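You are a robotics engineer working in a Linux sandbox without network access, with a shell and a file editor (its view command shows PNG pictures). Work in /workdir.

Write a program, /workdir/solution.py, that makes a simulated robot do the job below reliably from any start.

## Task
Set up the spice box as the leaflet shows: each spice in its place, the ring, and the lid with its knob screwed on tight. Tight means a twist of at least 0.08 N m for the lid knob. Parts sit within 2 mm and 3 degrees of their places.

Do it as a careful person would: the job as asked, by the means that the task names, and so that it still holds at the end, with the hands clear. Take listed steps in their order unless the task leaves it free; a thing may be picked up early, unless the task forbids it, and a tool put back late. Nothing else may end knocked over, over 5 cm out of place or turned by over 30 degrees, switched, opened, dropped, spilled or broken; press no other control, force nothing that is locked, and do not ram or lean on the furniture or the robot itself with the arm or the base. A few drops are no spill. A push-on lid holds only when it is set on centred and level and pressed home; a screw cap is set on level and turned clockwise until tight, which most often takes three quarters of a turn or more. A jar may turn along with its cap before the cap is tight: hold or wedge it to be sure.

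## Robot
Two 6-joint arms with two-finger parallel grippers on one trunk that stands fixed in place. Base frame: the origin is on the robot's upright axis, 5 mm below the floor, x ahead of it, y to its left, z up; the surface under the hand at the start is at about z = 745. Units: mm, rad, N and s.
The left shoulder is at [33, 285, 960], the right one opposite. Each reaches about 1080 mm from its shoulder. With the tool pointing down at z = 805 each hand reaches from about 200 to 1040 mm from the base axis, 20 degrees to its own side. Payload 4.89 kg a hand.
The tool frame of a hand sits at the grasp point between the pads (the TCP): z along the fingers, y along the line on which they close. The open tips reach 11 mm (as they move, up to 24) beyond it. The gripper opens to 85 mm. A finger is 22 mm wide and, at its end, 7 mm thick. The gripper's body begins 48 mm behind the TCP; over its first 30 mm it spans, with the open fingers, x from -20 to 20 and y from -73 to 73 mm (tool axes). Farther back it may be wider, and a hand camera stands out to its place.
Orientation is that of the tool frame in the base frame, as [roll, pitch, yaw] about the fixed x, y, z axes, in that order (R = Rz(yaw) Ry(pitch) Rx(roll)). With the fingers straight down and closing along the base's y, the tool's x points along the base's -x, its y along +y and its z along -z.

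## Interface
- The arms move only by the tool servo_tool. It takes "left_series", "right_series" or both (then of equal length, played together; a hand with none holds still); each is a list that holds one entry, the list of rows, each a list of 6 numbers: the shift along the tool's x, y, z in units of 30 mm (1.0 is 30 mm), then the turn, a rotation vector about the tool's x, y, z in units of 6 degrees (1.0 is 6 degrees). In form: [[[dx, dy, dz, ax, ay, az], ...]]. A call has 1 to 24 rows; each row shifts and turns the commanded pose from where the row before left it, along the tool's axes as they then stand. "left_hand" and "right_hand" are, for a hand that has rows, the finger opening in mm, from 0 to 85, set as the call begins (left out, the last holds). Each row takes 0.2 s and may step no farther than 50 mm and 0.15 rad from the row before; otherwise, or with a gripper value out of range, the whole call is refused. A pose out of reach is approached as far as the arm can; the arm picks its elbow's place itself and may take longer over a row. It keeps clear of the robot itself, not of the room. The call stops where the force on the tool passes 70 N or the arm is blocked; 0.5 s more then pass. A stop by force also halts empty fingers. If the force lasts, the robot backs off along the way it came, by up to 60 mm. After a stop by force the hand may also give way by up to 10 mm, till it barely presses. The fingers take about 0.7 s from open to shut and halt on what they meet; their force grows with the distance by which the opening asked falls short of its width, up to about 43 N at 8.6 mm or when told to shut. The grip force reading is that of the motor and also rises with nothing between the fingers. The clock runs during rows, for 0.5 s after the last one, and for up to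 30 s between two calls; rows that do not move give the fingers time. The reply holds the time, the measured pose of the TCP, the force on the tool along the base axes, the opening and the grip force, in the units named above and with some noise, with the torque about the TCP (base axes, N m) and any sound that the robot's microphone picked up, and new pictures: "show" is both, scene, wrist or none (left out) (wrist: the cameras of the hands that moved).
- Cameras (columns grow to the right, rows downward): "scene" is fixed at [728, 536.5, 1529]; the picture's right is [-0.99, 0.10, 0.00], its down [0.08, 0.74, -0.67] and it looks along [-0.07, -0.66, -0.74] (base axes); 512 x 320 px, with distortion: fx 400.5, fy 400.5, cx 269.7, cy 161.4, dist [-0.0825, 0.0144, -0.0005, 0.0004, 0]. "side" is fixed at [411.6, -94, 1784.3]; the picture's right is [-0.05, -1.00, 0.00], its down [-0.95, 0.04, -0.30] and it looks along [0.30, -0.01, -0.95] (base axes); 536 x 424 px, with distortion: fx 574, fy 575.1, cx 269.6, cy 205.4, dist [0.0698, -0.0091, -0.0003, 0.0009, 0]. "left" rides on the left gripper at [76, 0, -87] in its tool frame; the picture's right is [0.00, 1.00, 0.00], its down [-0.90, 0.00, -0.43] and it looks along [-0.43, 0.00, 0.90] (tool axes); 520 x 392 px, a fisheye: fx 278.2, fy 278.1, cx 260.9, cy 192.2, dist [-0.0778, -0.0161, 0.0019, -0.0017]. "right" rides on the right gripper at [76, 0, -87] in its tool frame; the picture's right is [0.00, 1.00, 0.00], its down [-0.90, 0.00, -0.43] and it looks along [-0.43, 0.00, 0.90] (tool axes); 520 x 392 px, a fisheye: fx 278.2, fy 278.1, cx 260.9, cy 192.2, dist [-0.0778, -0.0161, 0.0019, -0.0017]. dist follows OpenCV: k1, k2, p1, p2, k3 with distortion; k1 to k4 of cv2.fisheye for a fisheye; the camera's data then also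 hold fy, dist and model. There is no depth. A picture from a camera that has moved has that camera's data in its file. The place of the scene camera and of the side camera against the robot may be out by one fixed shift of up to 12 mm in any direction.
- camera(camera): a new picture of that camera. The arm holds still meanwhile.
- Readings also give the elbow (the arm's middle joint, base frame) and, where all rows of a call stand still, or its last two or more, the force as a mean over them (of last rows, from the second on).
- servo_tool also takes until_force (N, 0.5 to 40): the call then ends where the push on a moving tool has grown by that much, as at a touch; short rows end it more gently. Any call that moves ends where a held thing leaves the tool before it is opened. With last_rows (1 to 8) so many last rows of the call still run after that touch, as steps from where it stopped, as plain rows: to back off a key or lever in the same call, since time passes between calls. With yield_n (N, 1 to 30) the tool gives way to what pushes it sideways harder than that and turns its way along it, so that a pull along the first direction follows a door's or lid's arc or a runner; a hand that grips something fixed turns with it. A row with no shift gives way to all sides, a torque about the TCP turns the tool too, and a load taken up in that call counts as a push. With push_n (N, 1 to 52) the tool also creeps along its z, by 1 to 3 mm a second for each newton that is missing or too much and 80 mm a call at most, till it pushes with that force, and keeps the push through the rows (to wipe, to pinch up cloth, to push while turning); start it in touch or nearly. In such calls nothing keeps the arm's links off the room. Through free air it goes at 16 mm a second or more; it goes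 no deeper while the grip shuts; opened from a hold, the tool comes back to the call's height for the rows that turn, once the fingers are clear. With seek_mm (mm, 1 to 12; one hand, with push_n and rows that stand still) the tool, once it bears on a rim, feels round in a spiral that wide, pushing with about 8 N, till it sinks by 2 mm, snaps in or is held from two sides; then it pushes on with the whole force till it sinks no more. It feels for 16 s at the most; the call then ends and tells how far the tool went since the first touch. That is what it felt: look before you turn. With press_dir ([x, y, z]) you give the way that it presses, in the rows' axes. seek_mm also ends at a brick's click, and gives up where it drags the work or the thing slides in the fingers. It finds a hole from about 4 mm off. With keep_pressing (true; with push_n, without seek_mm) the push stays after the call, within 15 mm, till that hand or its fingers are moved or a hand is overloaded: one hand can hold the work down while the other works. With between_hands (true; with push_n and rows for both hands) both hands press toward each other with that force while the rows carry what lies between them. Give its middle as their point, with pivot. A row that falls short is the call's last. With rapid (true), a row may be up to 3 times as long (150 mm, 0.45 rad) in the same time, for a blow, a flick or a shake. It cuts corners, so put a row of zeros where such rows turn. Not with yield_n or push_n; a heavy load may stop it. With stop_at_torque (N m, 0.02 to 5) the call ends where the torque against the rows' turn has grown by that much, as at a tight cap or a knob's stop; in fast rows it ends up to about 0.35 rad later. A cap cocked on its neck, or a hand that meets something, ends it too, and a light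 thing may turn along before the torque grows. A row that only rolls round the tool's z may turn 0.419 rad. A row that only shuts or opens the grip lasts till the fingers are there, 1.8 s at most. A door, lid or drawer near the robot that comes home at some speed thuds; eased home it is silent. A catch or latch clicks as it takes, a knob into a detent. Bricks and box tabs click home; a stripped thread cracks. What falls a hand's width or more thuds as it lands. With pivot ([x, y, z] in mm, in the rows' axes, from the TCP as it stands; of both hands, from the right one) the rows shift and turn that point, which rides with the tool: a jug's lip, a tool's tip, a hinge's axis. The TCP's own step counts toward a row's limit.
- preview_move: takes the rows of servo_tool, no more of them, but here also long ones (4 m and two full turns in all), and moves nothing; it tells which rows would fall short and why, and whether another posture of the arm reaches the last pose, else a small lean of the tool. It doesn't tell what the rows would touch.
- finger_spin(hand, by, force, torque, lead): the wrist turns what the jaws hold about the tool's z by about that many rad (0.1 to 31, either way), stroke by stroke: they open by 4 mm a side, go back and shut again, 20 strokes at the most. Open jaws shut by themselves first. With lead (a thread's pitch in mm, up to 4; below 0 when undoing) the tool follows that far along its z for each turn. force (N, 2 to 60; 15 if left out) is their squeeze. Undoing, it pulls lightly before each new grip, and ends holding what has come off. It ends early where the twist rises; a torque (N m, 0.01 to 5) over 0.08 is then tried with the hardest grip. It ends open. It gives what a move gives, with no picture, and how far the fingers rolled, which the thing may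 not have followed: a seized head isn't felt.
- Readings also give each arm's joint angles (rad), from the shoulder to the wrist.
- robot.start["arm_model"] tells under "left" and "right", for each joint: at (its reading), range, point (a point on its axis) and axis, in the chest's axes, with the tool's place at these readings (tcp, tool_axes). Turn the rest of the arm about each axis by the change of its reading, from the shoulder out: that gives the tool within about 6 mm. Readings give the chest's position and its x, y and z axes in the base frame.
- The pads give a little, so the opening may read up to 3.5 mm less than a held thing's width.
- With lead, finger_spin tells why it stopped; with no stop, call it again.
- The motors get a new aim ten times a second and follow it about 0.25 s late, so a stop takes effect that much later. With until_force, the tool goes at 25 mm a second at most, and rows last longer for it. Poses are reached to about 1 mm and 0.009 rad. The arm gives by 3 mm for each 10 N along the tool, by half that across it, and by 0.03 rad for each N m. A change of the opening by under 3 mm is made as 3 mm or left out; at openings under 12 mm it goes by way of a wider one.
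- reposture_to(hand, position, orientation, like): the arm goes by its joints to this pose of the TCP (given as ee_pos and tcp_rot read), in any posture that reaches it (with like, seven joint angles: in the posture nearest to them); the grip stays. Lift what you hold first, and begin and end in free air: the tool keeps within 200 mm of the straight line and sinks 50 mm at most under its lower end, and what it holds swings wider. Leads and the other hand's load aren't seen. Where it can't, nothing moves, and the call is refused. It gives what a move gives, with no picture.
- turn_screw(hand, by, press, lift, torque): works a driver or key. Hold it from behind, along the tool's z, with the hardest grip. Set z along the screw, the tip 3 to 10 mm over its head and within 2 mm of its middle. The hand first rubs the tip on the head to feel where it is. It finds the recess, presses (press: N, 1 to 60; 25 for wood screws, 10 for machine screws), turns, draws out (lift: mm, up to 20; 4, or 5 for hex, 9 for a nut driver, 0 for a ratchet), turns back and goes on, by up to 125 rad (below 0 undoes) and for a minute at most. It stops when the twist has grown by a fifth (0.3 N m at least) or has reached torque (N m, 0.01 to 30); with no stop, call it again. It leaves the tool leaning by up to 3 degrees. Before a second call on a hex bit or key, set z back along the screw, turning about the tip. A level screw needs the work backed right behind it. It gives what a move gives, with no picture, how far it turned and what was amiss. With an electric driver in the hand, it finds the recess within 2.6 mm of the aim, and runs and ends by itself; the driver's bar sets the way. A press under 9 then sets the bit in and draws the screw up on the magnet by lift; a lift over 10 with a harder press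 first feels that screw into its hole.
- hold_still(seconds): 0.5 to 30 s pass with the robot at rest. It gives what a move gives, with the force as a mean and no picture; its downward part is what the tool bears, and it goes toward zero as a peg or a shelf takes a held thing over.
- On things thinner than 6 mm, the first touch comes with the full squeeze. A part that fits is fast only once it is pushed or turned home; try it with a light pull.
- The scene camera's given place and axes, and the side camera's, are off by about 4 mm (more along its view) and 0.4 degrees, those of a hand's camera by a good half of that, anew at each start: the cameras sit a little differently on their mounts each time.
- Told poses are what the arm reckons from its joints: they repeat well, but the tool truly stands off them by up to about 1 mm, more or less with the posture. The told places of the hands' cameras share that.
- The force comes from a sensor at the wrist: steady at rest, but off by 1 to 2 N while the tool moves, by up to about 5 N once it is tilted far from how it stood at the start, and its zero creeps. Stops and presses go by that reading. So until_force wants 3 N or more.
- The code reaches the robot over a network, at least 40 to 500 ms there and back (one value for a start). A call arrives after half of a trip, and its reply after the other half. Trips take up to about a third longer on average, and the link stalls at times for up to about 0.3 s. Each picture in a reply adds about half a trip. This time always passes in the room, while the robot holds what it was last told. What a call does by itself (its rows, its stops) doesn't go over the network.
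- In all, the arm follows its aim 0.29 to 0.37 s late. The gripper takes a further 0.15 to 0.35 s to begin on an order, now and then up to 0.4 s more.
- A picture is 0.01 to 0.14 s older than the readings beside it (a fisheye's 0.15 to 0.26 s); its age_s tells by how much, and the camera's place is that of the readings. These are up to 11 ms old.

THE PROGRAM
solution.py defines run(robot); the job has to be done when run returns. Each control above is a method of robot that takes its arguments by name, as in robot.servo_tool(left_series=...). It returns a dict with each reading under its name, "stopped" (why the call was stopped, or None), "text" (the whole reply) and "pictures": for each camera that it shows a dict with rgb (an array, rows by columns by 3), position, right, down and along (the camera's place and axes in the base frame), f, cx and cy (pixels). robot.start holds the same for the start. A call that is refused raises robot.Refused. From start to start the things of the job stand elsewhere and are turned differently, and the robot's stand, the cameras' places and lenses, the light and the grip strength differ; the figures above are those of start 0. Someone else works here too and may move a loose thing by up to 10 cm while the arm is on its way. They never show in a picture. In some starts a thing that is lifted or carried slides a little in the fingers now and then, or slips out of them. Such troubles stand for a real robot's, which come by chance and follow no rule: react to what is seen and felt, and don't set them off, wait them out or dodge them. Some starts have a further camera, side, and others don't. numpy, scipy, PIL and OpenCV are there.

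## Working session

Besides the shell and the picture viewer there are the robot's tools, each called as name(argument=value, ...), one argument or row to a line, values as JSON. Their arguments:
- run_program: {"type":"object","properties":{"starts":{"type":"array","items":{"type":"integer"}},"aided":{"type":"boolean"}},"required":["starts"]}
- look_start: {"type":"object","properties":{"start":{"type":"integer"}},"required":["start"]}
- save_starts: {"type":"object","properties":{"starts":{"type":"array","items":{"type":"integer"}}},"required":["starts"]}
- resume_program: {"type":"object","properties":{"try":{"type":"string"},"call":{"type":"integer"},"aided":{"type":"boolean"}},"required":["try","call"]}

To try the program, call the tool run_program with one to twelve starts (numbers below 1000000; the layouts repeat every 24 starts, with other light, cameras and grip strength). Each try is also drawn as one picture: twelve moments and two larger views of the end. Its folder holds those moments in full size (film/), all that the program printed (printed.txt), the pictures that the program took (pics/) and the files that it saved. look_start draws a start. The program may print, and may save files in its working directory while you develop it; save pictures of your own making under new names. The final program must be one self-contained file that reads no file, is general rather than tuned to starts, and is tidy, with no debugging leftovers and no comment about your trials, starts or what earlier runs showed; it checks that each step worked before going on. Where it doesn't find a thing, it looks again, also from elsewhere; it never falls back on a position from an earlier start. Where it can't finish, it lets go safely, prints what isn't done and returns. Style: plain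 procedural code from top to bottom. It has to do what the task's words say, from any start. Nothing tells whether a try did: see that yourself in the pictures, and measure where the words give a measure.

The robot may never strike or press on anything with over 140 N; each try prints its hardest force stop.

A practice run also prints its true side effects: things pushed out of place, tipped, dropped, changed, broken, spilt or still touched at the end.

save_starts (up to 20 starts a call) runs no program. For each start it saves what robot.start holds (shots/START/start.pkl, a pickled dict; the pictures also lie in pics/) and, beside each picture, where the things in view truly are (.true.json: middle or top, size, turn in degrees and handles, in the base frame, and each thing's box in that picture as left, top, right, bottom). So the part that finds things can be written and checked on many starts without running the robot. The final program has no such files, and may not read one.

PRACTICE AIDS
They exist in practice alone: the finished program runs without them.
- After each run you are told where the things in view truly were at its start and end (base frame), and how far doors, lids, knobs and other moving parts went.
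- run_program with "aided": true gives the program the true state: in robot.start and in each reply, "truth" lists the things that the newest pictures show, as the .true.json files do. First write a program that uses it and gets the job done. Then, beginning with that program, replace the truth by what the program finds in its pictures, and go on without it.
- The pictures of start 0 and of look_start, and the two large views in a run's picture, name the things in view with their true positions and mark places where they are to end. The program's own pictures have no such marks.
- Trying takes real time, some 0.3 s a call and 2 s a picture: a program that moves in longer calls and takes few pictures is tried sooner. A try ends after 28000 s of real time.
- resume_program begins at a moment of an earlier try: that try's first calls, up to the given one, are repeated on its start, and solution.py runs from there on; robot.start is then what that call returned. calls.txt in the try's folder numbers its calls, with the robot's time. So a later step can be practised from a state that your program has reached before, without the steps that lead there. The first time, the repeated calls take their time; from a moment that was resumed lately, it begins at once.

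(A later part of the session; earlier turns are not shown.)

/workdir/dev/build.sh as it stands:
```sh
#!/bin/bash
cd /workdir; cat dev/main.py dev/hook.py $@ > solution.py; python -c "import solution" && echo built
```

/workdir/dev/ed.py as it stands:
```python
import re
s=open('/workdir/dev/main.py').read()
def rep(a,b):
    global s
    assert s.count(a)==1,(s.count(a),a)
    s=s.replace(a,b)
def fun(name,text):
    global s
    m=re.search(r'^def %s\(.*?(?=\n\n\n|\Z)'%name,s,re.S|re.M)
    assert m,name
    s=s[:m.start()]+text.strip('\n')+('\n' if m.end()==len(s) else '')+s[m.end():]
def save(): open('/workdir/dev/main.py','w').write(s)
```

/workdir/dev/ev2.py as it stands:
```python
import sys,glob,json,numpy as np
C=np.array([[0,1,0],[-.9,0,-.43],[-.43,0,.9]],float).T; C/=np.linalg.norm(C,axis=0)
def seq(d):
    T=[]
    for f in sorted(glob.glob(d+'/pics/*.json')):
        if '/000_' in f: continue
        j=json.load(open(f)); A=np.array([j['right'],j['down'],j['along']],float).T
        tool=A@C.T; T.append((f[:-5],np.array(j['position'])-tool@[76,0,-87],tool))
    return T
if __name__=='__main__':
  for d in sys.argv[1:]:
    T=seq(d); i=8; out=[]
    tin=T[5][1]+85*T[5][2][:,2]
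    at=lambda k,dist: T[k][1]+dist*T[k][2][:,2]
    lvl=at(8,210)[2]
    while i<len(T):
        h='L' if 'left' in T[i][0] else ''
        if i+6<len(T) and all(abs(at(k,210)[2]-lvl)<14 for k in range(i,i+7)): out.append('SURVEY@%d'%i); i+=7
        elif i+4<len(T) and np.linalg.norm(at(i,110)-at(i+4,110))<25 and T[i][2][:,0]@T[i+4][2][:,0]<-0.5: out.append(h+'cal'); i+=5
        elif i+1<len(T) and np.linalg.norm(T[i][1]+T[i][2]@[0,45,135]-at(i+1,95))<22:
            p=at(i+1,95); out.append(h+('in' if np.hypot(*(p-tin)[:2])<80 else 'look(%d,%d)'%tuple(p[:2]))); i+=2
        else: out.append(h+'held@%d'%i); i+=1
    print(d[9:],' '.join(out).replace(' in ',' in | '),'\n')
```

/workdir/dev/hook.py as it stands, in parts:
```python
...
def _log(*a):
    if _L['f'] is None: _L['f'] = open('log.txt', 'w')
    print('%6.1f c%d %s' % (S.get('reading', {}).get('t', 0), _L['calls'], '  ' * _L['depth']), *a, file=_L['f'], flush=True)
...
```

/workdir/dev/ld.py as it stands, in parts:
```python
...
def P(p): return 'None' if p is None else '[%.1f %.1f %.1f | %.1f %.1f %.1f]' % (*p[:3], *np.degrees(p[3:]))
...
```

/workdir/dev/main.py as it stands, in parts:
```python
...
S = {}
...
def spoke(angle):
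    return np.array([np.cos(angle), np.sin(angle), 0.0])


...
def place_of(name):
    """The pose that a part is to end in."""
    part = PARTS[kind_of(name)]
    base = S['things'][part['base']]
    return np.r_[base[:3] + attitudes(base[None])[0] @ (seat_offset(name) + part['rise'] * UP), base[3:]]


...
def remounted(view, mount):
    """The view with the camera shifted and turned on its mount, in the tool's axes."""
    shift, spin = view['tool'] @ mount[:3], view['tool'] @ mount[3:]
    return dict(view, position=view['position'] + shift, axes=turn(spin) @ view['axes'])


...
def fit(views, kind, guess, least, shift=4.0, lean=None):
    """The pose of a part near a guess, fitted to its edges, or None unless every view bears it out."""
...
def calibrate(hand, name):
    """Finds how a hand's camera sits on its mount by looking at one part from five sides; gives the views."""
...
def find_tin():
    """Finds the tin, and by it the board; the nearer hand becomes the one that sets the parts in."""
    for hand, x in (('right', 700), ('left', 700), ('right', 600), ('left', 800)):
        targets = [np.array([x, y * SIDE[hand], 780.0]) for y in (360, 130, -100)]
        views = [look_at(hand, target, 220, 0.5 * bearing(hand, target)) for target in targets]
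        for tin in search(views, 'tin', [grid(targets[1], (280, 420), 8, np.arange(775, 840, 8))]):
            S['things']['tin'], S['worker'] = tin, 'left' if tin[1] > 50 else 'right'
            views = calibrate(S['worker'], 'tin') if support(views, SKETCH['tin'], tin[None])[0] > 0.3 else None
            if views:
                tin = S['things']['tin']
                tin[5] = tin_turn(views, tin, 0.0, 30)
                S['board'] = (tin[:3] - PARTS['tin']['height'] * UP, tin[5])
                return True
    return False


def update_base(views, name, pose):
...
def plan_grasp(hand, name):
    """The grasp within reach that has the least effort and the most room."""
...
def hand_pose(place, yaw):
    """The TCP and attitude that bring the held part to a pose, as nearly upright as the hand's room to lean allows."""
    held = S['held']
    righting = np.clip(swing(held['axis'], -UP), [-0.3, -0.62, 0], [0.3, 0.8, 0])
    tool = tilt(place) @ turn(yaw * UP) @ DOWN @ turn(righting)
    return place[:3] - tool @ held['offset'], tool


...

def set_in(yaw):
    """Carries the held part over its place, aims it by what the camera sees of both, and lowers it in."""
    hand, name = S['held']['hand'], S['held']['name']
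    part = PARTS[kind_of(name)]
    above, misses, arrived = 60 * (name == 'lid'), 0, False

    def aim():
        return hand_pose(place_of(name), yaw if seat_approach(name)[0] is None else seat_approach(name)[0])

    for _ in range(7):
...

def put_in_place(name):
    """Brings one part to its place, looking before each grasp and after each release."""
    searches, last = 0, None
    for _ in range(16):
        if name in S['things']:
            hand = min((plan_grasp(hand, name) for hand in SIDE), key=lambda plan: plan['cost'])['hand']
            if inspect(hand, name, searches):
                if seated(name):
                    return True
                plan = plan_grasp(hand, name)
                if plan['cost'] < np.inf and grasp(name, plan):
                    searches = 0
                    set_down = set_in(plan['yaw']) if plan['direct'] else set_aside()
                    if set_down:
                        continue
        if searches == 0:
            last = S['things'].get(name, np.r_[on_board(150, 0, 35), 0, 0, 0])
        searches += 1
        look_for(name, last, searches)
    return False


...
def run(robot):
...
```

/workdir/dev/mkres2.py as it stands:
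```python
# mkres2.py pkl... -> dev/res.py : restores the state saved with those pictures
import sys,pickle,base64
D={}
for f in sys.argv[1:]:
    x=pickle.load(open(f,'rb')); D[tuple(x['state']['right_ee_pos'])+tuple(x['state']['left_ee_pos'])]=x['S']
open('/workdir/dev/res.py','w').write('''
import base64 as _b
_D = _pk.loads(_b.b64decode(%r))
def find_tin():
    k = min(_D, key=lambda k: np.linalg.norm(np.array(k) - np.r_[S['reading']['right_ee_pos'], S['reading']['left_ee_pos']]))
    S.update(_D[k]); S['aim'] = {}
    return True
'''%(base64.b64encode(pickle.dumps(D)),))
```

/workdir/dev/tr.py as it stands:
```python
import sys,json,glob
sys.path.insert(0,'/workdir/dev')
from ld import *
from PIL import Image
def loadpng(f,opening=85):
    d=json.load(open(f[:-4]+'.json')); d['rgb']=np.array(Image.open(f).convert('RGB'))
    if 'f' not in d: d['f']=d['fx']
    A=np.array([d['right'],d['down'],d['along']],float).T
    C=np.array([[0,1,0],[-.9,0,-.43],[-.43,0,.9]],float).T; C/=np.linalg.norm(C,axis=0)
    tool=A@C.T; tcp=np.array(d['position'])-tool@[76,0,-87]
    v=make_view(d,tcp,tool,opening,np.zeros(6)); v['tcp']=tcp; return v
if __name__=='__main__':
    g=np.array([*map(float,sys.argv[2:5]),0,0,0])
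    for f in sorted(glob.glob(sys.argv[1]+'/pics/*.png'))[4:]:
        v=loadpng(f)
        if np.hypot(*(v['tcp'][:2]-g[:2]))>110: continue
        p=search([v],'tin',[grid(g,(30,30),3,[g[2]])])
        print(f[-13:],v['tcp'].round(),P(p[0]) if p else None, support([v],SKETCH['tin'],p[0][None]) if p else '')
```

View /workdir/dev/a.png

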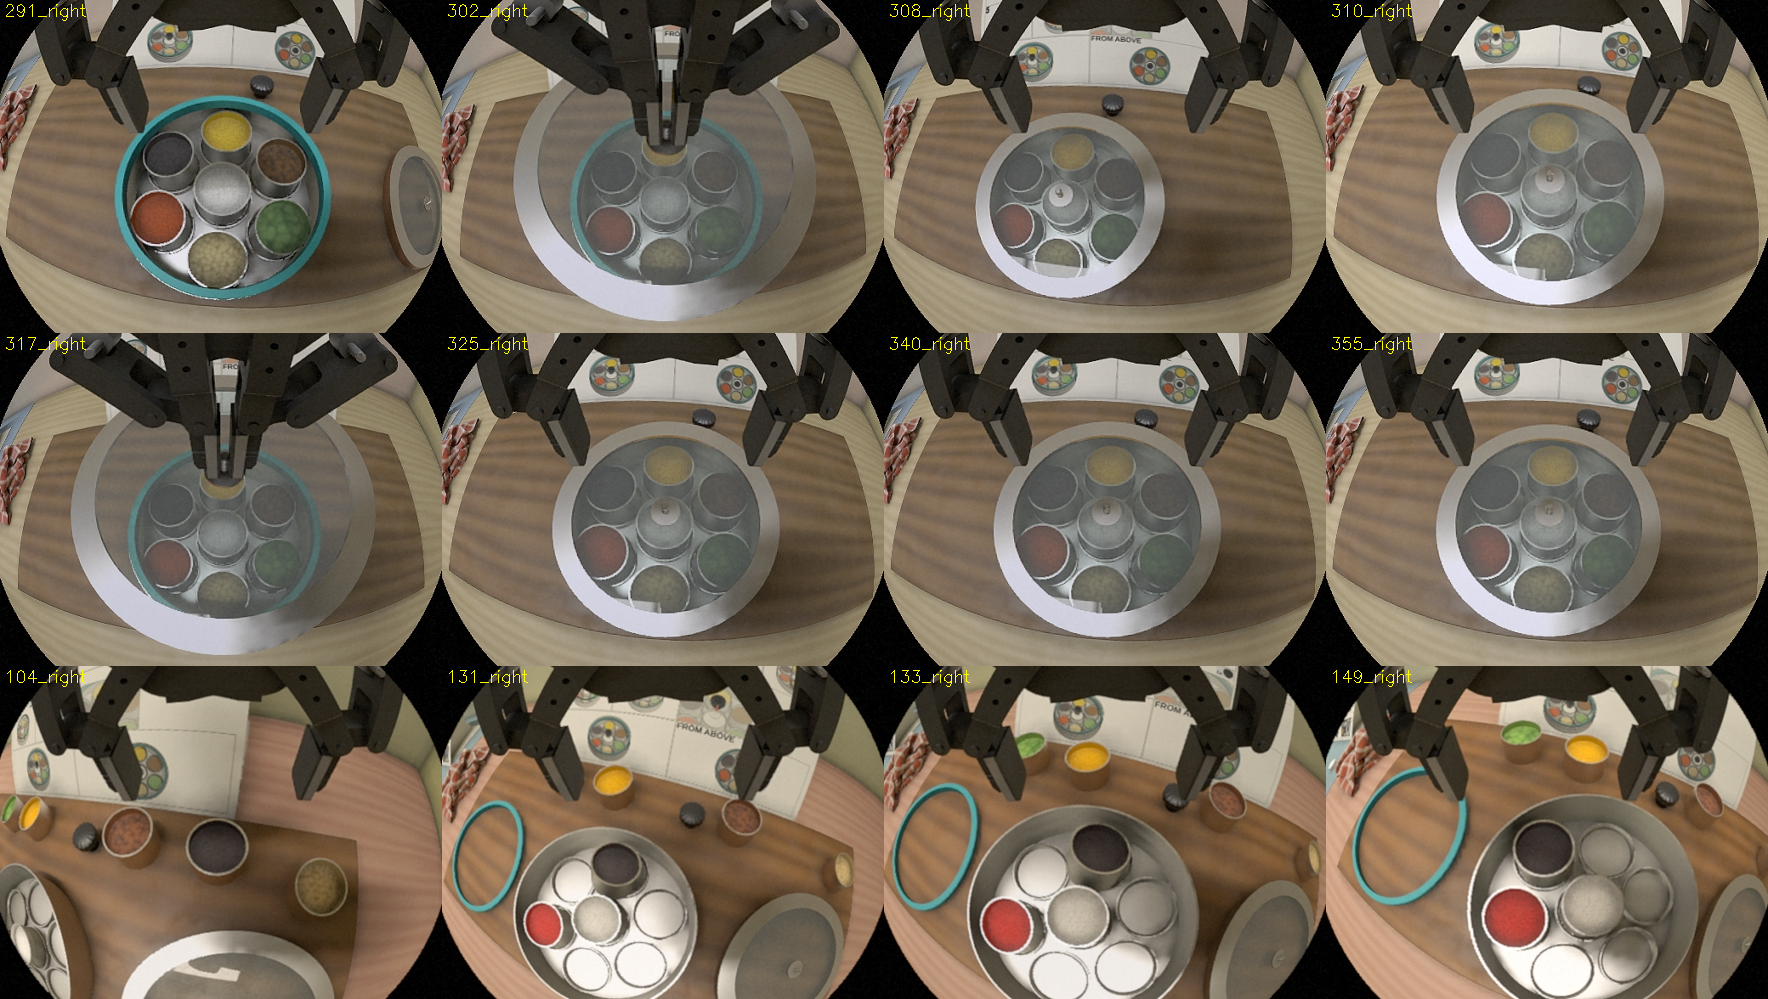

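```bash
cd /workdir; cat > dev/e20.py <<'E'
import sys; sys.path.insert(0,'/workdir/dev')
from tr import *
from ev2 import seq
import ev2, subprocess, re
def study(d):
    T=seq(d); S.clear(); tin=np.r_[T[5][1]+85*T[5][2][:,2],0,0,0]
    S.update(things={'tin':tin},done=set(),mount={},board=None)
    it=iter(range(3,8))
    M.look_at=lambda *a,**k: loadpng(T[next(it)][0]+'.png')
    calibrate('right','tin'); mount=S['mount']['right']; t0=S['things']['tin'].copy()
    V=lambda k:[remounted(loadpng(T[j][0]+'.png'),mount) for j in (k,k+1)]
    txt=subprocess.run(['python','dev/ev2.py',d],capture_output=True,text=True).stdout
    g=[[int(x) for x in re.findall(r'(?<!L)held@(\d+) in',s)] for s in txt.split('look(')]; g=[x for x in g if x]
    tin=fit(V(g[-4][-1]+1),'tin',t0,0.55); S['things']['tin']=tin
    ring=fit(V(g[-3][-1]+1),'ring',place_of('ring'),0.84); S['things']['ring']=ring
    print(d[5:],'tin0',P(t0-np.r_[t0[:3],0,0,0]),'tin',P(tin-np.r_[t0[:3],0,0,0]),'ring err',P(ring-place_of('ring')),'lid err',*[P(fit(V(k+1),'lid',place_of('lid'),0.5)-place_of('lid')) for k in g[-2]],flush=True)
    return T,V,g
if __name__=='__main__':
    for d in sys.argv[1:]: study(d)
E
python dev/e20.py runs/034_* runs/033_* runs/032_*
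```

```text
034_start113 tin0 [0.0 0.0 0.0 | 0.1 0.1 0.0] tin [0.1 -0.1 0.2 | 0.1 0.1 0.0] ring err [0.3 -0.9 -0.2 | 0.1 -0.1 0.0] lid err [0.8 0.1 0.7 | -0.1 0.1 0.0]
034_start114 tin0 [0.0 0.0 0.0 | 0.0 -0.3 0.0] tin [-0.0 -0.1 0.3 | -0.1 -0.3 0.0] ring err [0.7 0.3 -0.4 | -0.2 0.2 0.0] lid err [0.4 0.0 0.3 | 0.3 -0.0 0.0]
034_start115 tin0 [0.0 0.0 0.0 | 0.0 0.1 0.0] tin [-0.2 0.1 0.4 | 0.1 -0.1 0.0] ring err [-0.7 -0.7 -0.4 | 0.2 -0.0 0.0] lid err [0.1 -0.3 -0.1 | -0.2 -0.1 0.0]
034_start116 tin0 [0.0 0.0 0.0 | -0.0 0.1 0.0] tin [-0.0 -0.2 0.0 | -0.1 -0.1 0.0] ring err [0.3 -0.3 -0.4 | 0.2 0.1 0.0] lid err [0.9 -0.0 0.5 | -0.2 0.0 0.0]
034_start117 tin0 [0.0 0.0 0.0 | -0.2 0.2 0.0] tin [-0.2 -0.2 -0.2 | 0.1 0.1 0.0] ring err [-0.2 -0.6 0.1 | 0.0 0.1 0.0] lid err [0.1 -0.4 0.3 | 0.0 -0.0 0.0]
034_start118 tin0 [0.0 0.0 0.0 | 0.1 -0.1 0.0] tin [0.1 0.1 0.4 | 0.1 -0.1 0.0] ring err [0.3 -0.1 -0.6 | -0.1 0.1 0.0] lid err [0.4 -0.1 0.5 | 0.3 -0.0 0.0]
034_start119 tin0 [0.0 0.0 0.0 | 0.1 0.0 0.0] tin [0.0 -0.1 0.4 | 0.1 -0.0 0.0] ring err [1.1 -0.3 -0.3 | 0.0 0.1 0.0] lid err [-0.4 0.4 3.6 | -1.2 -1.7 0.0] [-0.4 0.1 3.4 | -1.1 -1.7 0.0] [-0.2 0.2 3.4 | -1.2 -1.7 0.0] [0.6 0.3 0.2 | 0.0 -0.1 0.0]
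034_start120 tin0 [0.0 0.0 0.0 | 0.0 -0.1 0.0] tin [-0.2 -0.1 0.2 | 0.1 -0.1 0.0] ring err [-0.5 -0.6 -0.3 | 0.0 -0.1 0.0] lid err [1.0 -0.5 0.6 | -0.0 0.2 0.0]
034_start121 tin0 [0.0 0.0 0.0 | 0.1 0.0 0.0] tin [-0.2 -0.0 0.2 | 0.0 -0.1 0.0] ring err [0.5 -0.6 -0.2 | 0.0 0.3 0.0] lid err [0.9 -0.6 0.2 | 0.2 -0.3 0.0]
034_start122 tin0 [0.0 0.0 0.0 | -0.0 0.1 0.0] tin [-0.0 -0.3 -0.2 | -0.0 0.1 0.0] ring err [0.5 0.0 0.1 | 0.1 0.1 0.0] lid err [0.2 -1.1 0.2 | 0.0 -0.1 0.0]
034_start123 tin0 [0.0 0.0 0.0 | 0.0 0.1 0.0] tin [-0.2 -0.1 0.2 | 0.1 -0.1 0.0] ring err [0.0 -0.4 -0.3 | -0.1 0.1 0.0] lid err [0.9 -0.2 0.6 | -0.0 -0.0 0.0]
034_start124 tin0 [0.0 0.0 0.0 | 0.1 0.1 0.0] tin [0.1 -0.2 0.2 | 0.1 0.1 0.0] ring err [0.7 -0.3 -0.2 | 0.2 0.0 0.0] lid err [-1.3 -0.2 0.3 | -0.0 -0.0 0.0]
033_start101 tin0 [0.0 0.0 0.0 | -0.0 -0.1 0.0] tin [0.0 0.1 -0.1 | -0.0 0.0 0.0] ring err [0.2 0.2 -0.3 | -0.0 -0.1 0.0] lid err [0.4 -0.2 0.4 | 0.1 0.2 0.0]
033_start102 tin0 [0.0 0.0 0.0 | -0.1 0.1 0.0] tin [0.0 0.0 -0.0 | -0.0 0.1 0.0] ring err [-0.3 -0.1 -0.2 | 0.0 -0.0 0.0] lid err [0.4 -0.4 0.3 | -0.0 0.1 0.0]
033_start103 tin0 [0.0 0.0 0.0 | 0.0 -0.1 0.0] tin [-0.0 0.1 0.0 | 0.0 0.1 0.0] ring err [0.2 -0.7 -0.3 | 0.1 -0.1 0.0] lid err [0.3 0.3 0.7 | -0.1 0.1 0.0]
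033_start104 tin0 [0.0 0.0 0.0 | 0.2 -0.2 0.0] tin [-0.0 -0.3 0.6 | 0.1 -0.3 0.0] ring err [0.6 0.6 -0.5 | 0.1 0.1 0.0] lid err [1.0 0.3 0.2 | -0.0 0.2 0.0]
033_start105 tin0 [0.0 0.0 0.0 | 0.1 0.1 0.0] tin [-0.2 -0.3 0.3 | -0.0 -0.1 0.0] ring err [0.5 -0.5 -0.2 | 0.1 0.1 0.0] lid err [0.3 -0.2 0.3 | 0.1 0.0 0.0]
033_start106 tin0 [0.0 0.0 0.0 | 0.1 0.1 0.0] tin [0.2 -0.0 0.3 | 0.2 0.1 0.0] ring err [0.5 0.1 0.0 | -0.1 0.1 0.0] lid err [-0.0 0.3 0.0 | 0.1 -0.0 0.0]
033_start107 tin0 [0.0 0.0 0.0 | -0.1 0.1 0.0] tin [-0.0 -0.1 0.0 | -0.1 -0.0 0.0] ring err [0.4 0.2 -0.4 | 0.0 0.0 0.0] lid err [0.8 0.4 0.6 | -0.1 0.1 0.0]
033_start108 tin0 [0.0 0.0 0.0 | 0.0 0.1 0.0] tin [-0.1 -0.1 0.2 | 0.2 -0.3 0.0] ring err [0.2 -0.9 -0.5 | 0.1 0.1 0.0] lid err [0.9 -0.3 0.4 | -0.2 0.1 0.0]
033_start109 tin0 [0.0 0.0 0.0 | 0.2 0.2 0.0] tin [0.2 -0.4 0.2 | 0.3 0.1 0.0] ring err [0.5 -0.0 0.0 | -0.2 -0.0 0.0] lid err [0.3 -0.1 -0.1 | 0.1 0.0 0.0]
033_start110 tin0 [0.0 0.0 0.0 | 0.1 -0.1 0.0] tin [-0.0 -0.2 -0.1 | 0.0 -0.0 0.0] ring err [0.9 -0.6 -0.1 | 0.1 0.1 0.0] lid err [-0.3 -0.3 0.5 | 0.1 0.1 0.0]
033_start111 tin0 [0.0 0.0 0.0 | 0.0 0.1 0.0] tin [-0.1 -0.6 0.0 | -0.0 -0.2 0.0] ring err [1.0 0.4 -0.1 | -0.1 0.2 0.0] lid err [0.7 0.0 0.2 | 0.1 0.1 0.0]
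033_start112 tin0 [0.0 0.0 0.0 | 0.0 -0.1 0.0] tin [0.0 -0.2 0.6 | 0.1 -0.1 0.0] ring err [0.7 -0.3 -0.5 | 0.1 0.1 0.0] lid err [0.9 0.0 0.3 | -0.0 0.0 0.0]
032_start100 tin0 [0.0 0.0 0.0 | -0.2 -0.0 0.0] tin [0.1 -0.2 0.3 | 0.0 0.0 0.0] ring err [1.0 -0.3 -0.3 | 0.0 0.1 0.0] lid err [0.0 -0.2 0.3 | -0.0 0.0 0.0]
032_start89 tin0 [0.0 0.0 0.0 | -0.0 -0.1 0.0] tin [-0.3 0.0 0.5 | -0.0 -0.2 0.0] ring err [0.3 -0.7 -0.6 | 0.0 -0.0 0.0] lid err [0.4 -0.6 0.4 | 0.0 0.1 0.0]
032_start90 tin0 [0.0 0.0 0.0 | 0.3 0.1 0.0] tin [0.1 -0.4 0.3 | 0.3 -0.0 0.0] ring err [-0.6 -0.3 -0.3 | 0.0 0.2 0.0] lid err [0.3 -0.5 0.1 | 0.1 -0.1 0.0]
032_start91 tin0 [0.0 0.0 0.0 | 0.1 -0.2 0.0] tin [-0.2 -0.4 -0.0 | -0.0 -0.1 0.0] ring err [0.7 -0.2 -0.1 | 0.1 -0.1 0.0] lid err [0.6 -0.1 0.4 | 0.0 0.3 0.0]
032_start92 tin0 [0.0 0.0 0.0 | 0.2 0.1 0.0] tin [-0.2 -0.2 0.1 | 0.0 -0.1 0.0] ring err [-0.3 0.4 -0.0 | 0.0 0.2 0.0] lid err [0.8 -0.2 0.1 | 0.3 -0.1 0.0]
032_start93 tin0 [0.0 0.0 0.0 | 0.2 -0.1 0.0] tin [0.1 -0.4 0.4 | 0.1 -0.0 0.0] ring err [-0.0 -0.2 -0.4 | -0.1 0.0 0.0] lid err [1.2 0.7 0.4 | -0.0 0.1 0.0]
032_start94 tin0 [0.0 0.0 0.0 | 0.1 -0.0 0.0] tin [0.2 -0.2 0.4 | 0.2 0.0 0.0] ring err [0.1 -0.1 0.2 | 0.1 0.2 0.0] lid err [0.4 0.3 -0.2 | 0.1 -0.2 0.0]
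032_start95 tin0 [0.0 0.0 0.0 | -0.1 0.1 0.0] tin [-0.2 -0.1 0.1 | -0.0 -0.0 0.0] ring err [0.8 -0.2 -0.1 | -0.2 -0.0 0.0] lid err [0.4 0.2 0.2 | 0.3 -0.1 0.0]
032_start96 tin0 [0.0 0.0 0.0 | -0.1 0.1 0.0] tin [-0.2 -0.2 -0.2 | -0.0 0.1 0.0] ring err [0.5 -0.8 -0.3 | 0.1 -0.2 0.0] lid err [0.2 -0.1 0.8 | -0.0 0.1 0.0]
032_start97 tin0 [0.0 0.0 0.0 | 0.2 0.1 0.0] tin [0.2 -0.3 -0.1 | 0.2 -0.0 0.0] ring err [-0.1 -0.8 0.1 | -0.0 0.2 0.0] lid err [-0.0 -0.7 0.2 | -0.0 -0.1 0.0]
032_start98 tin0 [0.0 0.0 0.0 | 0.2 0.4 0.0] tin [-0.2 -0.4 0.2 | 0.0 0.2 0.0] ring err [1.1 -0.0 -0.2 | 0.0 -0.1 0.0] lid err [0.4 0.6 0.3 | 0.1 0.1 0.0]
032_start99 tin0 [0.0 0.0 0.0 | 0.0 0.1 0.0] tin [-0.1 0.2 0.3 | 0.1 -0.0 0.0] ring err [-0.5 -0.4 -0.4 | 0.0 0.0 0.0] lid err [0.5 0.1 0.1 | 0.1 -0.1 0.0]
```

```bash
cd /workdir/dev; python - <<'E'
from ed import *
rep('''def set_in(yaw):
''','''def set_in(yaw, nudge):
''')
rep("""        return hand_pose(place_of(name), yaw if seat_approach""","""        return hand_pose(place_of(name) + nudge, yaw if seat_approach""")
rep('''def put_in_place(name):
    """Brings one part to its place, looking before each grasp and after each release."""
    searches, last = 0, None
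''','''def freeing_shift(name):
    """How to shift the aim for a part that has caught on the rim: the lid reaches over the rim, the ring into it."""
    error = S['things'][name] - place_of(name)
    if name not in ('ring', 'lid') or np.linalg.norm(error[:3]) > 10:
        return np.zeros(6)
    high_side = spoke(np.arctan2(error[3], -error[4]))
    return np.r_[(0.7 if name == 'lid' else -0.7) * high_side, 0, 0, 0]


def put_in_place(name):
    """Brings one part to its place, looking before each grasp and after each release."""
    searches, last, nudge = 0, None, np.zeros(6)
''')
rep("""                    return True
                plan = plan_grasp(hand, name)
""","""                    return True
                nudge = np.clip(nudge + freeing_shift(name), -2, 2)
                plan = plan_grasp(hand, name)
""")
rep("set_in(plan['yaw']) if","set_in(plan['yaw'], nudge) if")
save()
E
cat > exp6.py <<'E'

_set_in = set_in
def set_in(yaw, nudge):
    name = S['held']['name']
    a = S['board'][0][0] * 7.0 + (name == 'lid') * 2.0
    bias = np.r_[{'ring': 1.9, 'lid': 1.9}.get(name, 0) * spoke(a), 0, 0, 0]
    _log('BIAS', name, bias[:2], 'nudge', nudge[:2])
    return _set_in(yaw, nudge + bias)
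E
cd ..; for s in 66 67 68; do grep -B12 "put_in_place RING" runs/025_start$s/log.txt | grep "pic " | tail -1;  grep -A3 "put_in_place RING" runs/025_start$s/log.txt | grep "pic " | head -1; done
```

```text
 470.9 c265      pic 79 right [ 690.  -172.   881.7]
 473.5 c267      pic 80 right [739.9  48.3 889.9]
 423.9 c239      pic 73 right [ 635.3 -121.7  893.4]
 426.5 c241      pic 74 right [687.5  95.3 901.7]
 360.3 c199      pic 61 right [ 642.2 -154.6  884.3]
 363.1 c201      pic 62 right [759.1  71.7 893.3]
```

```bash
cd /workdir; python dev/mkres2.py runs/025_start66/v080.pkl runs/025_start67/v074.pkl runs/025_start68/v062.pkl; bash dev/build.sh dev/res.py dev/exp6.py
```

```text
built
```

resume_program(
  try="025_start66",
  call=267,
)

```text
start 66: the program ran to its end; ended at 718 s after 138 calls; force stops 0; side effects: none; picture: runs/035_start66/film.png
truly, at the start (base frame, mm): spice tin middle [754.0, -170.0, 770.0], turned -88.0 degrees; salt cup middle [913.0, 61.0, 763.0], turned 92.0 degrees; turmeric cup middle [919.0, -109.0, 763.0], turned 92.0 degrees; mustard cup middle [936.0, -382.0, 763.0], turned 176.0 degrees; chilli cup middle [931.0, 160.0, 763.0], turned 149.0 degrees; coriander cup middle [993.0, -474.0, 760.0], turned -118.0 degrees; cardamom cup middle [916.0, -24.0, 763.0], turned 92.0 degrees; clove cup middle [925.0, -279.0, 763.0], turned 92.0 degrees; sealing ring middle [725.0, 92.0, 750.0], turned 115.0 degrees; glazed lid middle [768.0, -487.0, 760.0], turned -93.0 degrees; lid knob middle [922.0, -194.0, 757.0], turned 92.0 degrees; napkin middle [830.0, 322.0, 759.0], its own corners [[955.0, 287.0, 734.0], [832.0, 310.0, 734.0], [768.0, 263.0, 734.0], [852.0, 425.0, 736.0]], 20% lying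 open; pump cover middle [609.0, 527.0, 747.0], turned 93.0 degrees; pump impeller middle [524.0, 523.0, 750.0], turned 113.0 degrees; bearing ring middle [694.0, 531.0, 739.0], turned 93.0 degrees; knurled nut middle [773.0, 535.0, 743.0], turned 93.0 degrees
truly, at the end (base frame, mm): spice tin middle [758.0, -183.0, 770.0], turned -87.0 degrees; salt cup middle [758.0, -184.0, 767.0], turned 104.0 degrees; turmeric cup middle [823.0, -180.0, 767.0], turned 163.0 degrees; mustard cup middle [787.0, -127.0, 767.0], turned -124.0 degrees; chilli cup middle [723.0, -129.0, 767.0], turned 92.0 degrees; coriander cup middle [694.0, -187.0, 767.0], turned -91.0 degrees; cardamom cup middle [729.0, -240.0, 767.0], turned -105.0 degrees; clove cup middle [793.0, -236.0, 767.0], turned 34.0 degrees; sealing ring middle [758.0, -183.0, 795.0], turned 117.0 degrees; glazed lid middle [759.0, -184.0, 801.0], turned -95.0 degrees; lid knob middle [759.0, -184.0, 819.0], turned 85.0 degrees; pump impeller middle [524.0, 523.0, 750.0], turned 113.0 degrees; pump cover middle [609.0, 527.0, 747.0], turned 93.0 degrees; bearing ring middle [694.0, 531.0, 739.0], turned 93.0 degrees; spray arm middle [514.0, 723.0, 742.0], turned -87.0 degrees
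The knob is tight at 0.22 N m.
The spice box is set up.
```

resume_program(
  try="025_start67",
  call=241,
)

```text
start 67: the program ran to its end; ended at 641 s after 118 calls; force stops 0; side effects: none; picture: runs/036_start67/film.png
truly, at the start (base frame, mm): spice tin middle [699.0, -123.0, 782.0], turned -91.0 degrees; salt cup middle [871.0, 98.0, 775.0], turned 89.0 degrees; turmeric cup middle [868.0, -72.0, 775.0], turned 89.0 degrees; mustard cup middle [862.0, -327.0, 775.0], turned 89.0 degrees; chilli cup middle [897.0, 194.0, 775.0], turned 13.0 degrees; coriander cup middle [885.0, -419.0, 775.0], turned -18.0 degrees; cardamom cup middle [869.0, 13.0, 775.0], turned 89.0 degrees; clove cup middle [864.0, -242.0, 775.0], turned 89.0 degrees; sealing ring middle [671.0, 137.0, 762.0], turned -101.0 degrees; glazed lid middle [686.0, -422.0, 773.0], turned -9.0 degrees; lid knob middle [857.0, -165.0, 770.0], turned -177.0 degrees; spice board middle [751.0, -124.0, 751.0], turned -91.0 degrees; napkin middle [808.0, 363.0, 771.0], its own corners [[931.0, 319.0, 747.0], [809.0, 351.0, 747.0], [742.0, 309.0, 747.0], [837.0, 464.0, 749.0]], 20% lying open
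truly, at the end (base frame, mm): spice tin middle [700.0, -123.0, 782.0], turned -91.0 degrees; salt cup middle [700.0, -123.0, 779.0], turned 95.0 degrees; turmeric cup middle [763.0, -124.0, 779.0], turned 88.0 degrees; mustard cup middle [733.0, -68.0, 779.0], turned 149.0 degrees; chilli cup middle [669.0, -67.0, 779.0], turned -40.0 degrees; coriander cup middle [636.0, -121.0, 779.0], turned -14.0 degrees; cardamom cup middle [666.0, -178.0, 779.0], turned -170.0 degrees; clove cup middle [731.0, -179.0, 779.0], turned 29.0 degrees; sealing ring middle [700.0, -123.0, 807.0], turned -108.0 degrees; glazed lid middle [701.0, -123.0, 814.0], turned -12.0 degrees; lid knob middle [701.0, -123.0, 832.0], turned -177.0 degrees; pump impeller middle [516.0, 585.0, 762.0], turned 109.0 degrees; pump cover middle [601.0, 583.0, 759.0], turned 89.0 degrees; bearing ring middle [686.0, 581.0, 751.0], turned 89.0 degrees
The knob is tight at 0.17 N m.
The spice box is set up.
```

resume_program(
  try="025_start68",
  call=201,
)

```text
start 68: the program ran to its end; ended at 571 s after 105 calls; force stops 0; side effects: none; picture: runs/037_start68/film.png
truly, at the start (base frame, mm): spice tin middle [704.0, -170.0, 773.0], turned -104.0 degrees; salt cup middle [922.0, 7.0, 766.0], turned 76.0 degrees; turmeric cup middle [880.0, -158.0, 766.0], turned 76.0 degrees; mustard cup middle [816.0, -405.0, 766.0], turned 76.0 degrees; chilli cup middle [933.0, 96.0, 766.0], turned -91.0 degrees; coriander cup middle [780.0, -529.0, 766.0], turned 42.0 degrees; cardamom cup middle [901.0, -76.0, 766.0], turned 76.0 degrees; clove cup middle [837.0, -323.0, 766.0], turned 76.0 degrees; sealing ring middle [744.0, 114.0, 753.0], turned -10.0 degrees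; glazed lid middle [629.0, -467.0, 764.0], turned 164.0 degrees; lid knob middle [677.0, -328.0, 761.0], turned -65.0 degrees; spice board middle [754.0, -183.0, 742.0], turned -104.0 degrees; spice box leaflet middle [1008.0, -248.0, 870.0], turned -104.0 degrees
truly, at the end (base frame, mm): spice tin middle [705.0, -170.0, 773.0], turned -105.0 degrees; salt cup middle [705.0, -170.0, 770.0], turned -5.0 degrees; turmeric cup middle [767.0, -187.0, 770.0], turned 76.0 degrees; mustard cup middle [751.0, -125.0, 770.0], turned 135.0 degrees; chilli cup middle [688.0, -109.0, 770.0], turned 129.0 degrees; coriander cup middle [644.0, -154.0, 770.0], turned 42.0 degrees; cardamom cup middle [660.0, -215.0, 770.0], turned 136.0 degrees; clove cup middle [723.0, -232.0, 770.0], turned 16.0 degrees; sealing ring middle [705.0, -170.0, 798.0], turned -12.0 degrees; glazed lid middle [705.0, -170.0, 805.0], turned 164.0 degrees; lid knob middle [705.0, -170.0, 823.0], turned -65.0 degrees; pump impeller middle [688.0, 561.0, 753.0], turned 96.0 degrees; pump cover middle [770.0, 540.0, 750.0], turned 76.0 degrees
The knob is tight at 0.15 N m.
The spice box is set up.
```

```bash
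cd /workdir; for d in runs/03[5-7]_*; do echo == $d; grep -E "BIAS|seated -> (ring|lid|knob)|set_aside|set_in ->" $d/log.txt | cut -c1-130; done
```

```text
== runs/035_start66
 503.1 c18    seated -> ring False err [-29.5 261.1 -43.6 | 0.3 -0.2 -2.0]
 512.0 c22    BIAS ring [ 0.93 -1.66] nudge [0. 0.]
 525.8 c29    set_in -> True
 529.1 c33    seated -> ring False err [0.4 -1.3 2.9 | -1.8 -0.3 -0.0]
 535.8 c36    BIAS ring [ 0.93 -1.66] nudge [-0.11  0.69]
 551.3 c47    set_in -> True
 554.5 c51    seated -> ring False err [0.3 -0.9 2.6 | -1.6 -0.5 -0.0]
 561.4 c54    BIAS ring [ 0.93 -1.66] nudge [-0.31  1.36]
 573.5 c61    set_in -> True
 576.8 c65    seated -> ring True err [0.8 -0.6 0.0 | -0.2 0.1 -0.0]
 581.5 c69    seated -> lid False err [9.6 -303.6 -40.7 | -0.0 -0.1 -3.2]
 588.9 c72    BIAS lid [1.12 1.54] nudge [0. 0.]
 603.3 c79    set_in -> True
 606.5 c83    seated -> lid True err [0.1 0.8 0.4 | 0.0 0.0 -0.0]
 610.4 c87    seated -> knob False err [163.6 -10.6 -66.0 | 0.0 -0.2 -3.2]
 618.6 c90    BIAS knob [ 0. -0.] nudge [0. 0.]
 634.9 c98    set_in -> True
 638.7 c102    seated -> knob True err [-0.3 -0.8 -0.4 | 0.0 0.0 0.0]
 713.2 c137    seated -> lid True err [0.4 0.0 0.3 | 0.1 0.1 -0.0]
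 713.2 c137    seated -> knob True err [-0.1 -0.0 -3.3 | -0.1 -0.0 0.0]
== runs/036_start67
 455.2 c18    seated -> ring False err [-29.3 260.7 -43.8 | 0.0 -0.2 0.9]
 463.1 c21    BIAS ring [0.1 1.9] nudge [0. 0.]
 477.0 c28    set_in -> True
 480.2 c32    seated -> ring False err [-0.2 1.2 2.8 | 1.5 1.1 0.0]
 486.9 c35    BIAS ring [0.1 1.9] nudge [ 0.41 -0.56]
 498.9 c42    set_in -> True
 502.6 c46    seated -> ring True err [0.1 0.8 -0.1 | -0.0 0.2 0.0]
 507.2 c50    seated -> lid False err [-13.5 -299.7 -40.5 | -0.0 -0.1 1.2]
 514.6 c53    BIAS lid [-1.77 -0.69] nudge [0. 0.]
 529.5 c60    set_in -> True
 533.4 c64    seated -> lid True err [-1.3 -0.9 0.5 | 0.1 0.0 -0.0]
 537.3 c68    seated -> knob False err [158.7 -40.9 -66.1 | -0.2 -0.0 1.2]
 545.9 c71    BIAS knob [0. 0.] nudge [0. 0.]
 558.7 c78    set_in -> True
 561.9 c82    seated -> knob True err [0.2 -0.3 -0.1 | 0.0 0.0 -0.0]
 636.8 c117    seated -> lid True err [1.1 -0.1 0.5 | 0.0 0.1 -0.0]
 636.8 c117    seated -> knob True err [0.5 0.1 -3.7 | 0.1 -0.0 -0.0]
== runs/037_start68
 393.4 c18    seated -> ring False err [39.5 283.2 -42.3 | 0.3 -0.1 14.4]
 402.0 c21    BIAS ring [ 0.07 -1.9 ] nudge [0. 0.]
 416.6 c28    set_in -> True
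 420.4 c32    seated -> ring True err [-0.1 -0.4 -0.9 | 0.1 0.1 -0.0]
 425.3 c36    seated -> lid False err [-75.4 -296.9 -40.8 | -0.0 -0.1 14.4]
 432.5 c39    BIAS lid [1.7  0.85] nudge [0. 0.]
 447.5 c46    set_in -> True
 451.2 c50    seated -> lid True err [1.4 0.3 0.3 | -0.1 0.3 0.0]
 455.5 c54    seated -> knob False err [-28.5 -157.5 -65.4 | -0.0 -0.4 14.4]
 465.6 c57    BIAS knob [ 0. -0.] nudge [0. 0.]
 484.5 c65    set_in -> True
 489.0 c69    seated -> knob True err [-2.3 -0.6 -0.4 | 0.0 -0.0 0.0]
 567.0 c104    seated -> lid True err [0.7 -0.1 0.2 | 0.2 0.0 0.0]
 567.0 c104    seated -> knob True err [0.2 0.6 -3.4 | -0.4 0.2 0.0]
```

```bash
cd /workdir; awk '$1>528 && $1<552' runs/035_start66/log.txt | grep -E "servo|see_base|grasp|feel" | cut -c1-220; sed -i "s/{'ring': 1.9, 'lid': 1.9}/{'lid': 2.9}/" dev/exp6.py; bash dev/build.sh dev/res.py dev/exp6.py
```

```text
 529.1 c33    grasp ring right cost 11.1 yaw 2 op 24 direct True tcp [ 757.61 -264.6   822.72] z [ 0.01 -0.03 -1.  ]
 531.2 c35        servo r {'until_force': 4.5} [ 757.2 -264.1  822.5] yaw 2 F [-0.1, -0.1, 1.2] T [0.01, -0.01, 0.0] op 24.4 0.1  []
 534.1 c35      feel -> left -0.2 xy [-0.41  0.5 ]
 534.1 c36      servo r {'right_hand': 0.0} [ 757.2 -264.   822.6] yaw 2 F [-0.1, 1.4, 0.8] T [0.01, 0.06, 0.0] op 8.4 20.3  []
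 535.8 c36    grasp -> (True, (array([ 0.15, 93.7 , 14.9 ]), array([-0.  , -0.01, -1.  ])))
 538.6 c39      see_base -> True [757.3 -183.7 796.3 | 0.2 -0.0 0.0] 
 540.4 c41      see_base -> False None 
 542.5 c43      see_base -> True [757.4 -183.9 796.3 | 0.1 0.0 3.2] 
 544.5 c45        servo r {'until_force': 4.5} [ 761.6 -277.8  822.5] yaw 2 F [-0.2, 1.6, 0.8] T [-0.02, 0.16, 0.05] op 8.8 20.9 STOP stopped in row 8 (right hand): the force on the tool changed by as much as was asked; 
 547.9 c45      feel -> left 6.0 xy [0.01 0.66]
 547.9 c46      servo r {'right_hand': 18.0} [ 761.4 -278.7  822.5] yaw 2 F [0.9, 0.4, 1.0] T [-0.06, 0.12, 0.0] op 17.6 0.1  []
built
```

resume_program(
  try="025_start66",
  call=267,
)

```text
start 66: the program ran to its end; ended at 785 s after 179 calls; force stops 0; side effects: none; picture: runs/038_start66/film.png
truly, at the start (base frame, mm): spice tin middle [754.0, -170.0, 770.0], turned -88.0 degrees; salt cup middle [913.0, 61.0, 763.0], turned 92.0 degrees; turmeric cup middle [919.0, -109.0, 763.0], turned 92.0 degrees; mustard cup middle [936.0, -382.0, 763.0], turned 176.0 degrees; chilli cup middle [931.0, 160.0, 763.0], turned 149.0 degrees; coriander cup middle [993.0, -474.0, 760.0], turned -118.0 degrees; cardamom cup middle [916.0, -24.0, 763.0], turned 92.0 degrees; clove cup middle [925.0, -279.0, 763.0], turned 92.0 degrees; sealing ring middle [725.0, 92.0, 750.0], turned 115.0 degrees; glazed lid middle [768.0, -487.0, 760.0], turned -93.0 degrees; lid knob middle [922.0, -194.0, 757.0], turned 92.0 degrees; napkin middle [830.0, 322.0, 759.0], its own corners [[955.0, 287.0, 734.0], [832.0, 310.0, 734.0], [768.0, 263.0, 734.0], [852.0, 425.0, 736.0]], 20% lying open; pump cover middle [609.0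, 527.0, 747.0], turned 93.0 degrees; pump impeller middle [524.0, 523.0, 750.0], turned 113.0 degrees; bearing ring middle [694.0, 531.0, 739.0], turned 93.0 degrees; knurled nut middle [773.0, 535.0, 743.0], turned 93.0 degrees
truly, at the end (base frame, mm): spice tin middle [755.0, -169.0, 770.0], turned -88.0 degrees; salt cup middle [755.0, -169.0, 767.0], turned 103.0 degrees; turmeric cup middle [818.0, -167.0, 767.0], turned 164.0 degrees; mustard cup middle [785.0, -114.0, 767.0], turned -124.0 degrees; chilli cup middle [720.0, -115.0, 767.0], turned 91.0 degrees; coriander cup middle [690.0, -172.0, 767.0], turned -91.0 degrees; cardamom cup middle [725.0, -226.0, 767.0], turned -105.0 degrees; clove cup middle [788.0, -224.0, 767.0], turned 33.0 degrees; sealing ring middle [755.0, -170.0, 795.0], turned 115.0 degrees; glazed lid middle [755.0, -170.0, 801.0], turned -87.0 degrees; lid knob middle [755.0, -170.0, 819.0], turned 93.0 degrees; pump impeller middle [524.0, 523.0, 750.0], turned 113.0 degrees; pump cover middle [609.0, 527.0, 747.0], turned 93.0 degrees; bearing ring middle [694.0, 531.0, 739.0], turned 93.0 degrees; spray arm middle [514.0, 723.0, 742.0], turned -87.0 degrees
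The lid has slipped out of the fingers.
The lid has slipped out of the fingers.
The lid has slipped out of the fingers.
The knob is tight at 0.23 N m.
The spice box is set up.
```

resume_program(
  try="025_start67",
  call=241,
)

```text
start 67: the program ran to its end; ended at 621 s after 104 calls; force stops 0; side effects: none; picture: runs/039_start67/film.png
truly, at the start (base frame, mm): spice tin middle [699.0, -123.0, 782.0], turned -91.0 degrees; salt cup middle [871.0, 98.0, 775.0], turned 89.0 degrees; turmeric cup middle [868.0, -72.0, 775.0], turned 89.0 degrees; mustard cup middle [862.0, -327.0, 775.0], turned 89.0 degrees; chilli cup middle [897.0, 194.0, 775.0], turned 13.0 degrees; coriander cup middle [885.0, -419.0, 775.0], turned -18.0 degrees; cardamom cup middle [869.0, 13.0, 775.0], turned 89.0 degrees; clove cup middle [864.0, -242.0, 775.0], turned 89.0 degrees; sealing ring middle [671.0, 137.0, 762.0], turned -101.0 degrees; glazed lid middle [686.0, -422.0, 773.0], turned -9.0 degrees; lid knob middle [857.0, -165.0, 770.0], turned -177.0 degrees; spice board middle [751.0, -124.0, 751.0], turned -91.0 degrees; napkin middle [808.0, 363.0, 771.0], its own corners [[931.0, 319.0, 747.0], [809.0, 351.0, 747.0], [742.0, 309.0, 747.0], [837.0, 464.0, 749.0]], 20% lying open
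truly, at the end (base frame, mm): spice tin middle [700.0, -123.0, 782.0], turned -91.0 degrees; salt cup middle [700.0, -123.0, 779.0], turned 94.0 degrees; turmeric cup middle [763.0, -124.0, 779.0], turned 88.0 degrees; mustard cup middle [733.0, -69.0, 779.0], turned 149.0 degrees; chilli cup middle [670.0, -67.0, 779.0], turned -40.0 degrees; coriander cup middle [636.0, -122.0, 779.0], turned -14.0 degrees; cardamom cup middle [666.0, -178.0, 779.0], turned -170.0 degrees; clove cup middle [731.0, -180.0, 779.0], turned 29.0 degrees; sealing ring middle [700.0, -123.0, 807.0], turned -105.0 degrees; glazed lid middle [701.0, -123.0, 814.0], turned -8.0 degrees; lid knob middle [701.0, -123.0, 832.0], turned -174.0 degrees; pump impeller middle [516.0, 585.0, 762.0], turned 109.0 degrees; pump cover middle [601.0, 583.0, 759.0], turned 89.0 degrees; bearing ring middle [686.0, 581.0, 751.0], turned 89.0 degrees
The knob is tight at 0.18 N m.
The spice box is set up.
```

```bash
cd /workdir; cp dev/main.py dev/main_v10.py; cp dev/main.py solution.py; for d in runs/03[89]_*; do echo == $d; grep -E "BIAS lid|seated -> (lid)|set_aside" $d/log.txt | cut -c1-130; done
```

```text
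== runs/038_start66
 533.9 c37    seated -> lid False err [13.7 -317.3 -40.6 | -0.0 -0.2 -2.2]
 541.5 c40    BIAS lid [1.71 2.34] nudge [0. 0.]
 571.4 c61    seated -> lid False err [13.6 -318.4 -40.7 | 0.1 -0.2 -2.2]
 579.0 c64    BIAS lid [1.71 2.34] nudge [0. 0.]
 608.9 c85    seated -> lid False err [12.7 -318.7 -40.6 | -0.0 -0.2 -2.2]
 616.3 c88    BIAS lid [1.71 2.34] nudge [0. 0.]
 648.4 c110    seated -> lid False err [2.1 -75.9 5.8 | 14.4 0.2 -2.2]
 656.6 c113    BIAS lid [1.71 2.34] nudge [0. 0.]
 674.5 c124    seated -> lid True err [0.8 1.0 0.2 | 0.1 -0.0 0.0]
 780.8 c178    seated -> lid True err [0.9 0.1 0.4 | 0.0 0.0 0.0]
== runs/039_start67
 485.1 c36    seated -> lid False err [-13.5 -298.5 -40.9 | 0.2 -0.3 1.0]
 492.3 c39    BIAS lid [-2.7  -1.06] nudge [0. 0.]
 510.4 c50    seated -> lid True err [-0.7 -0.6 0.2 | 0.2 -0.1 0.0]
 616.4 c103    seated -> lid True err [0.6 0.9 0.0 | 0.2 -0.1 0.0]
```

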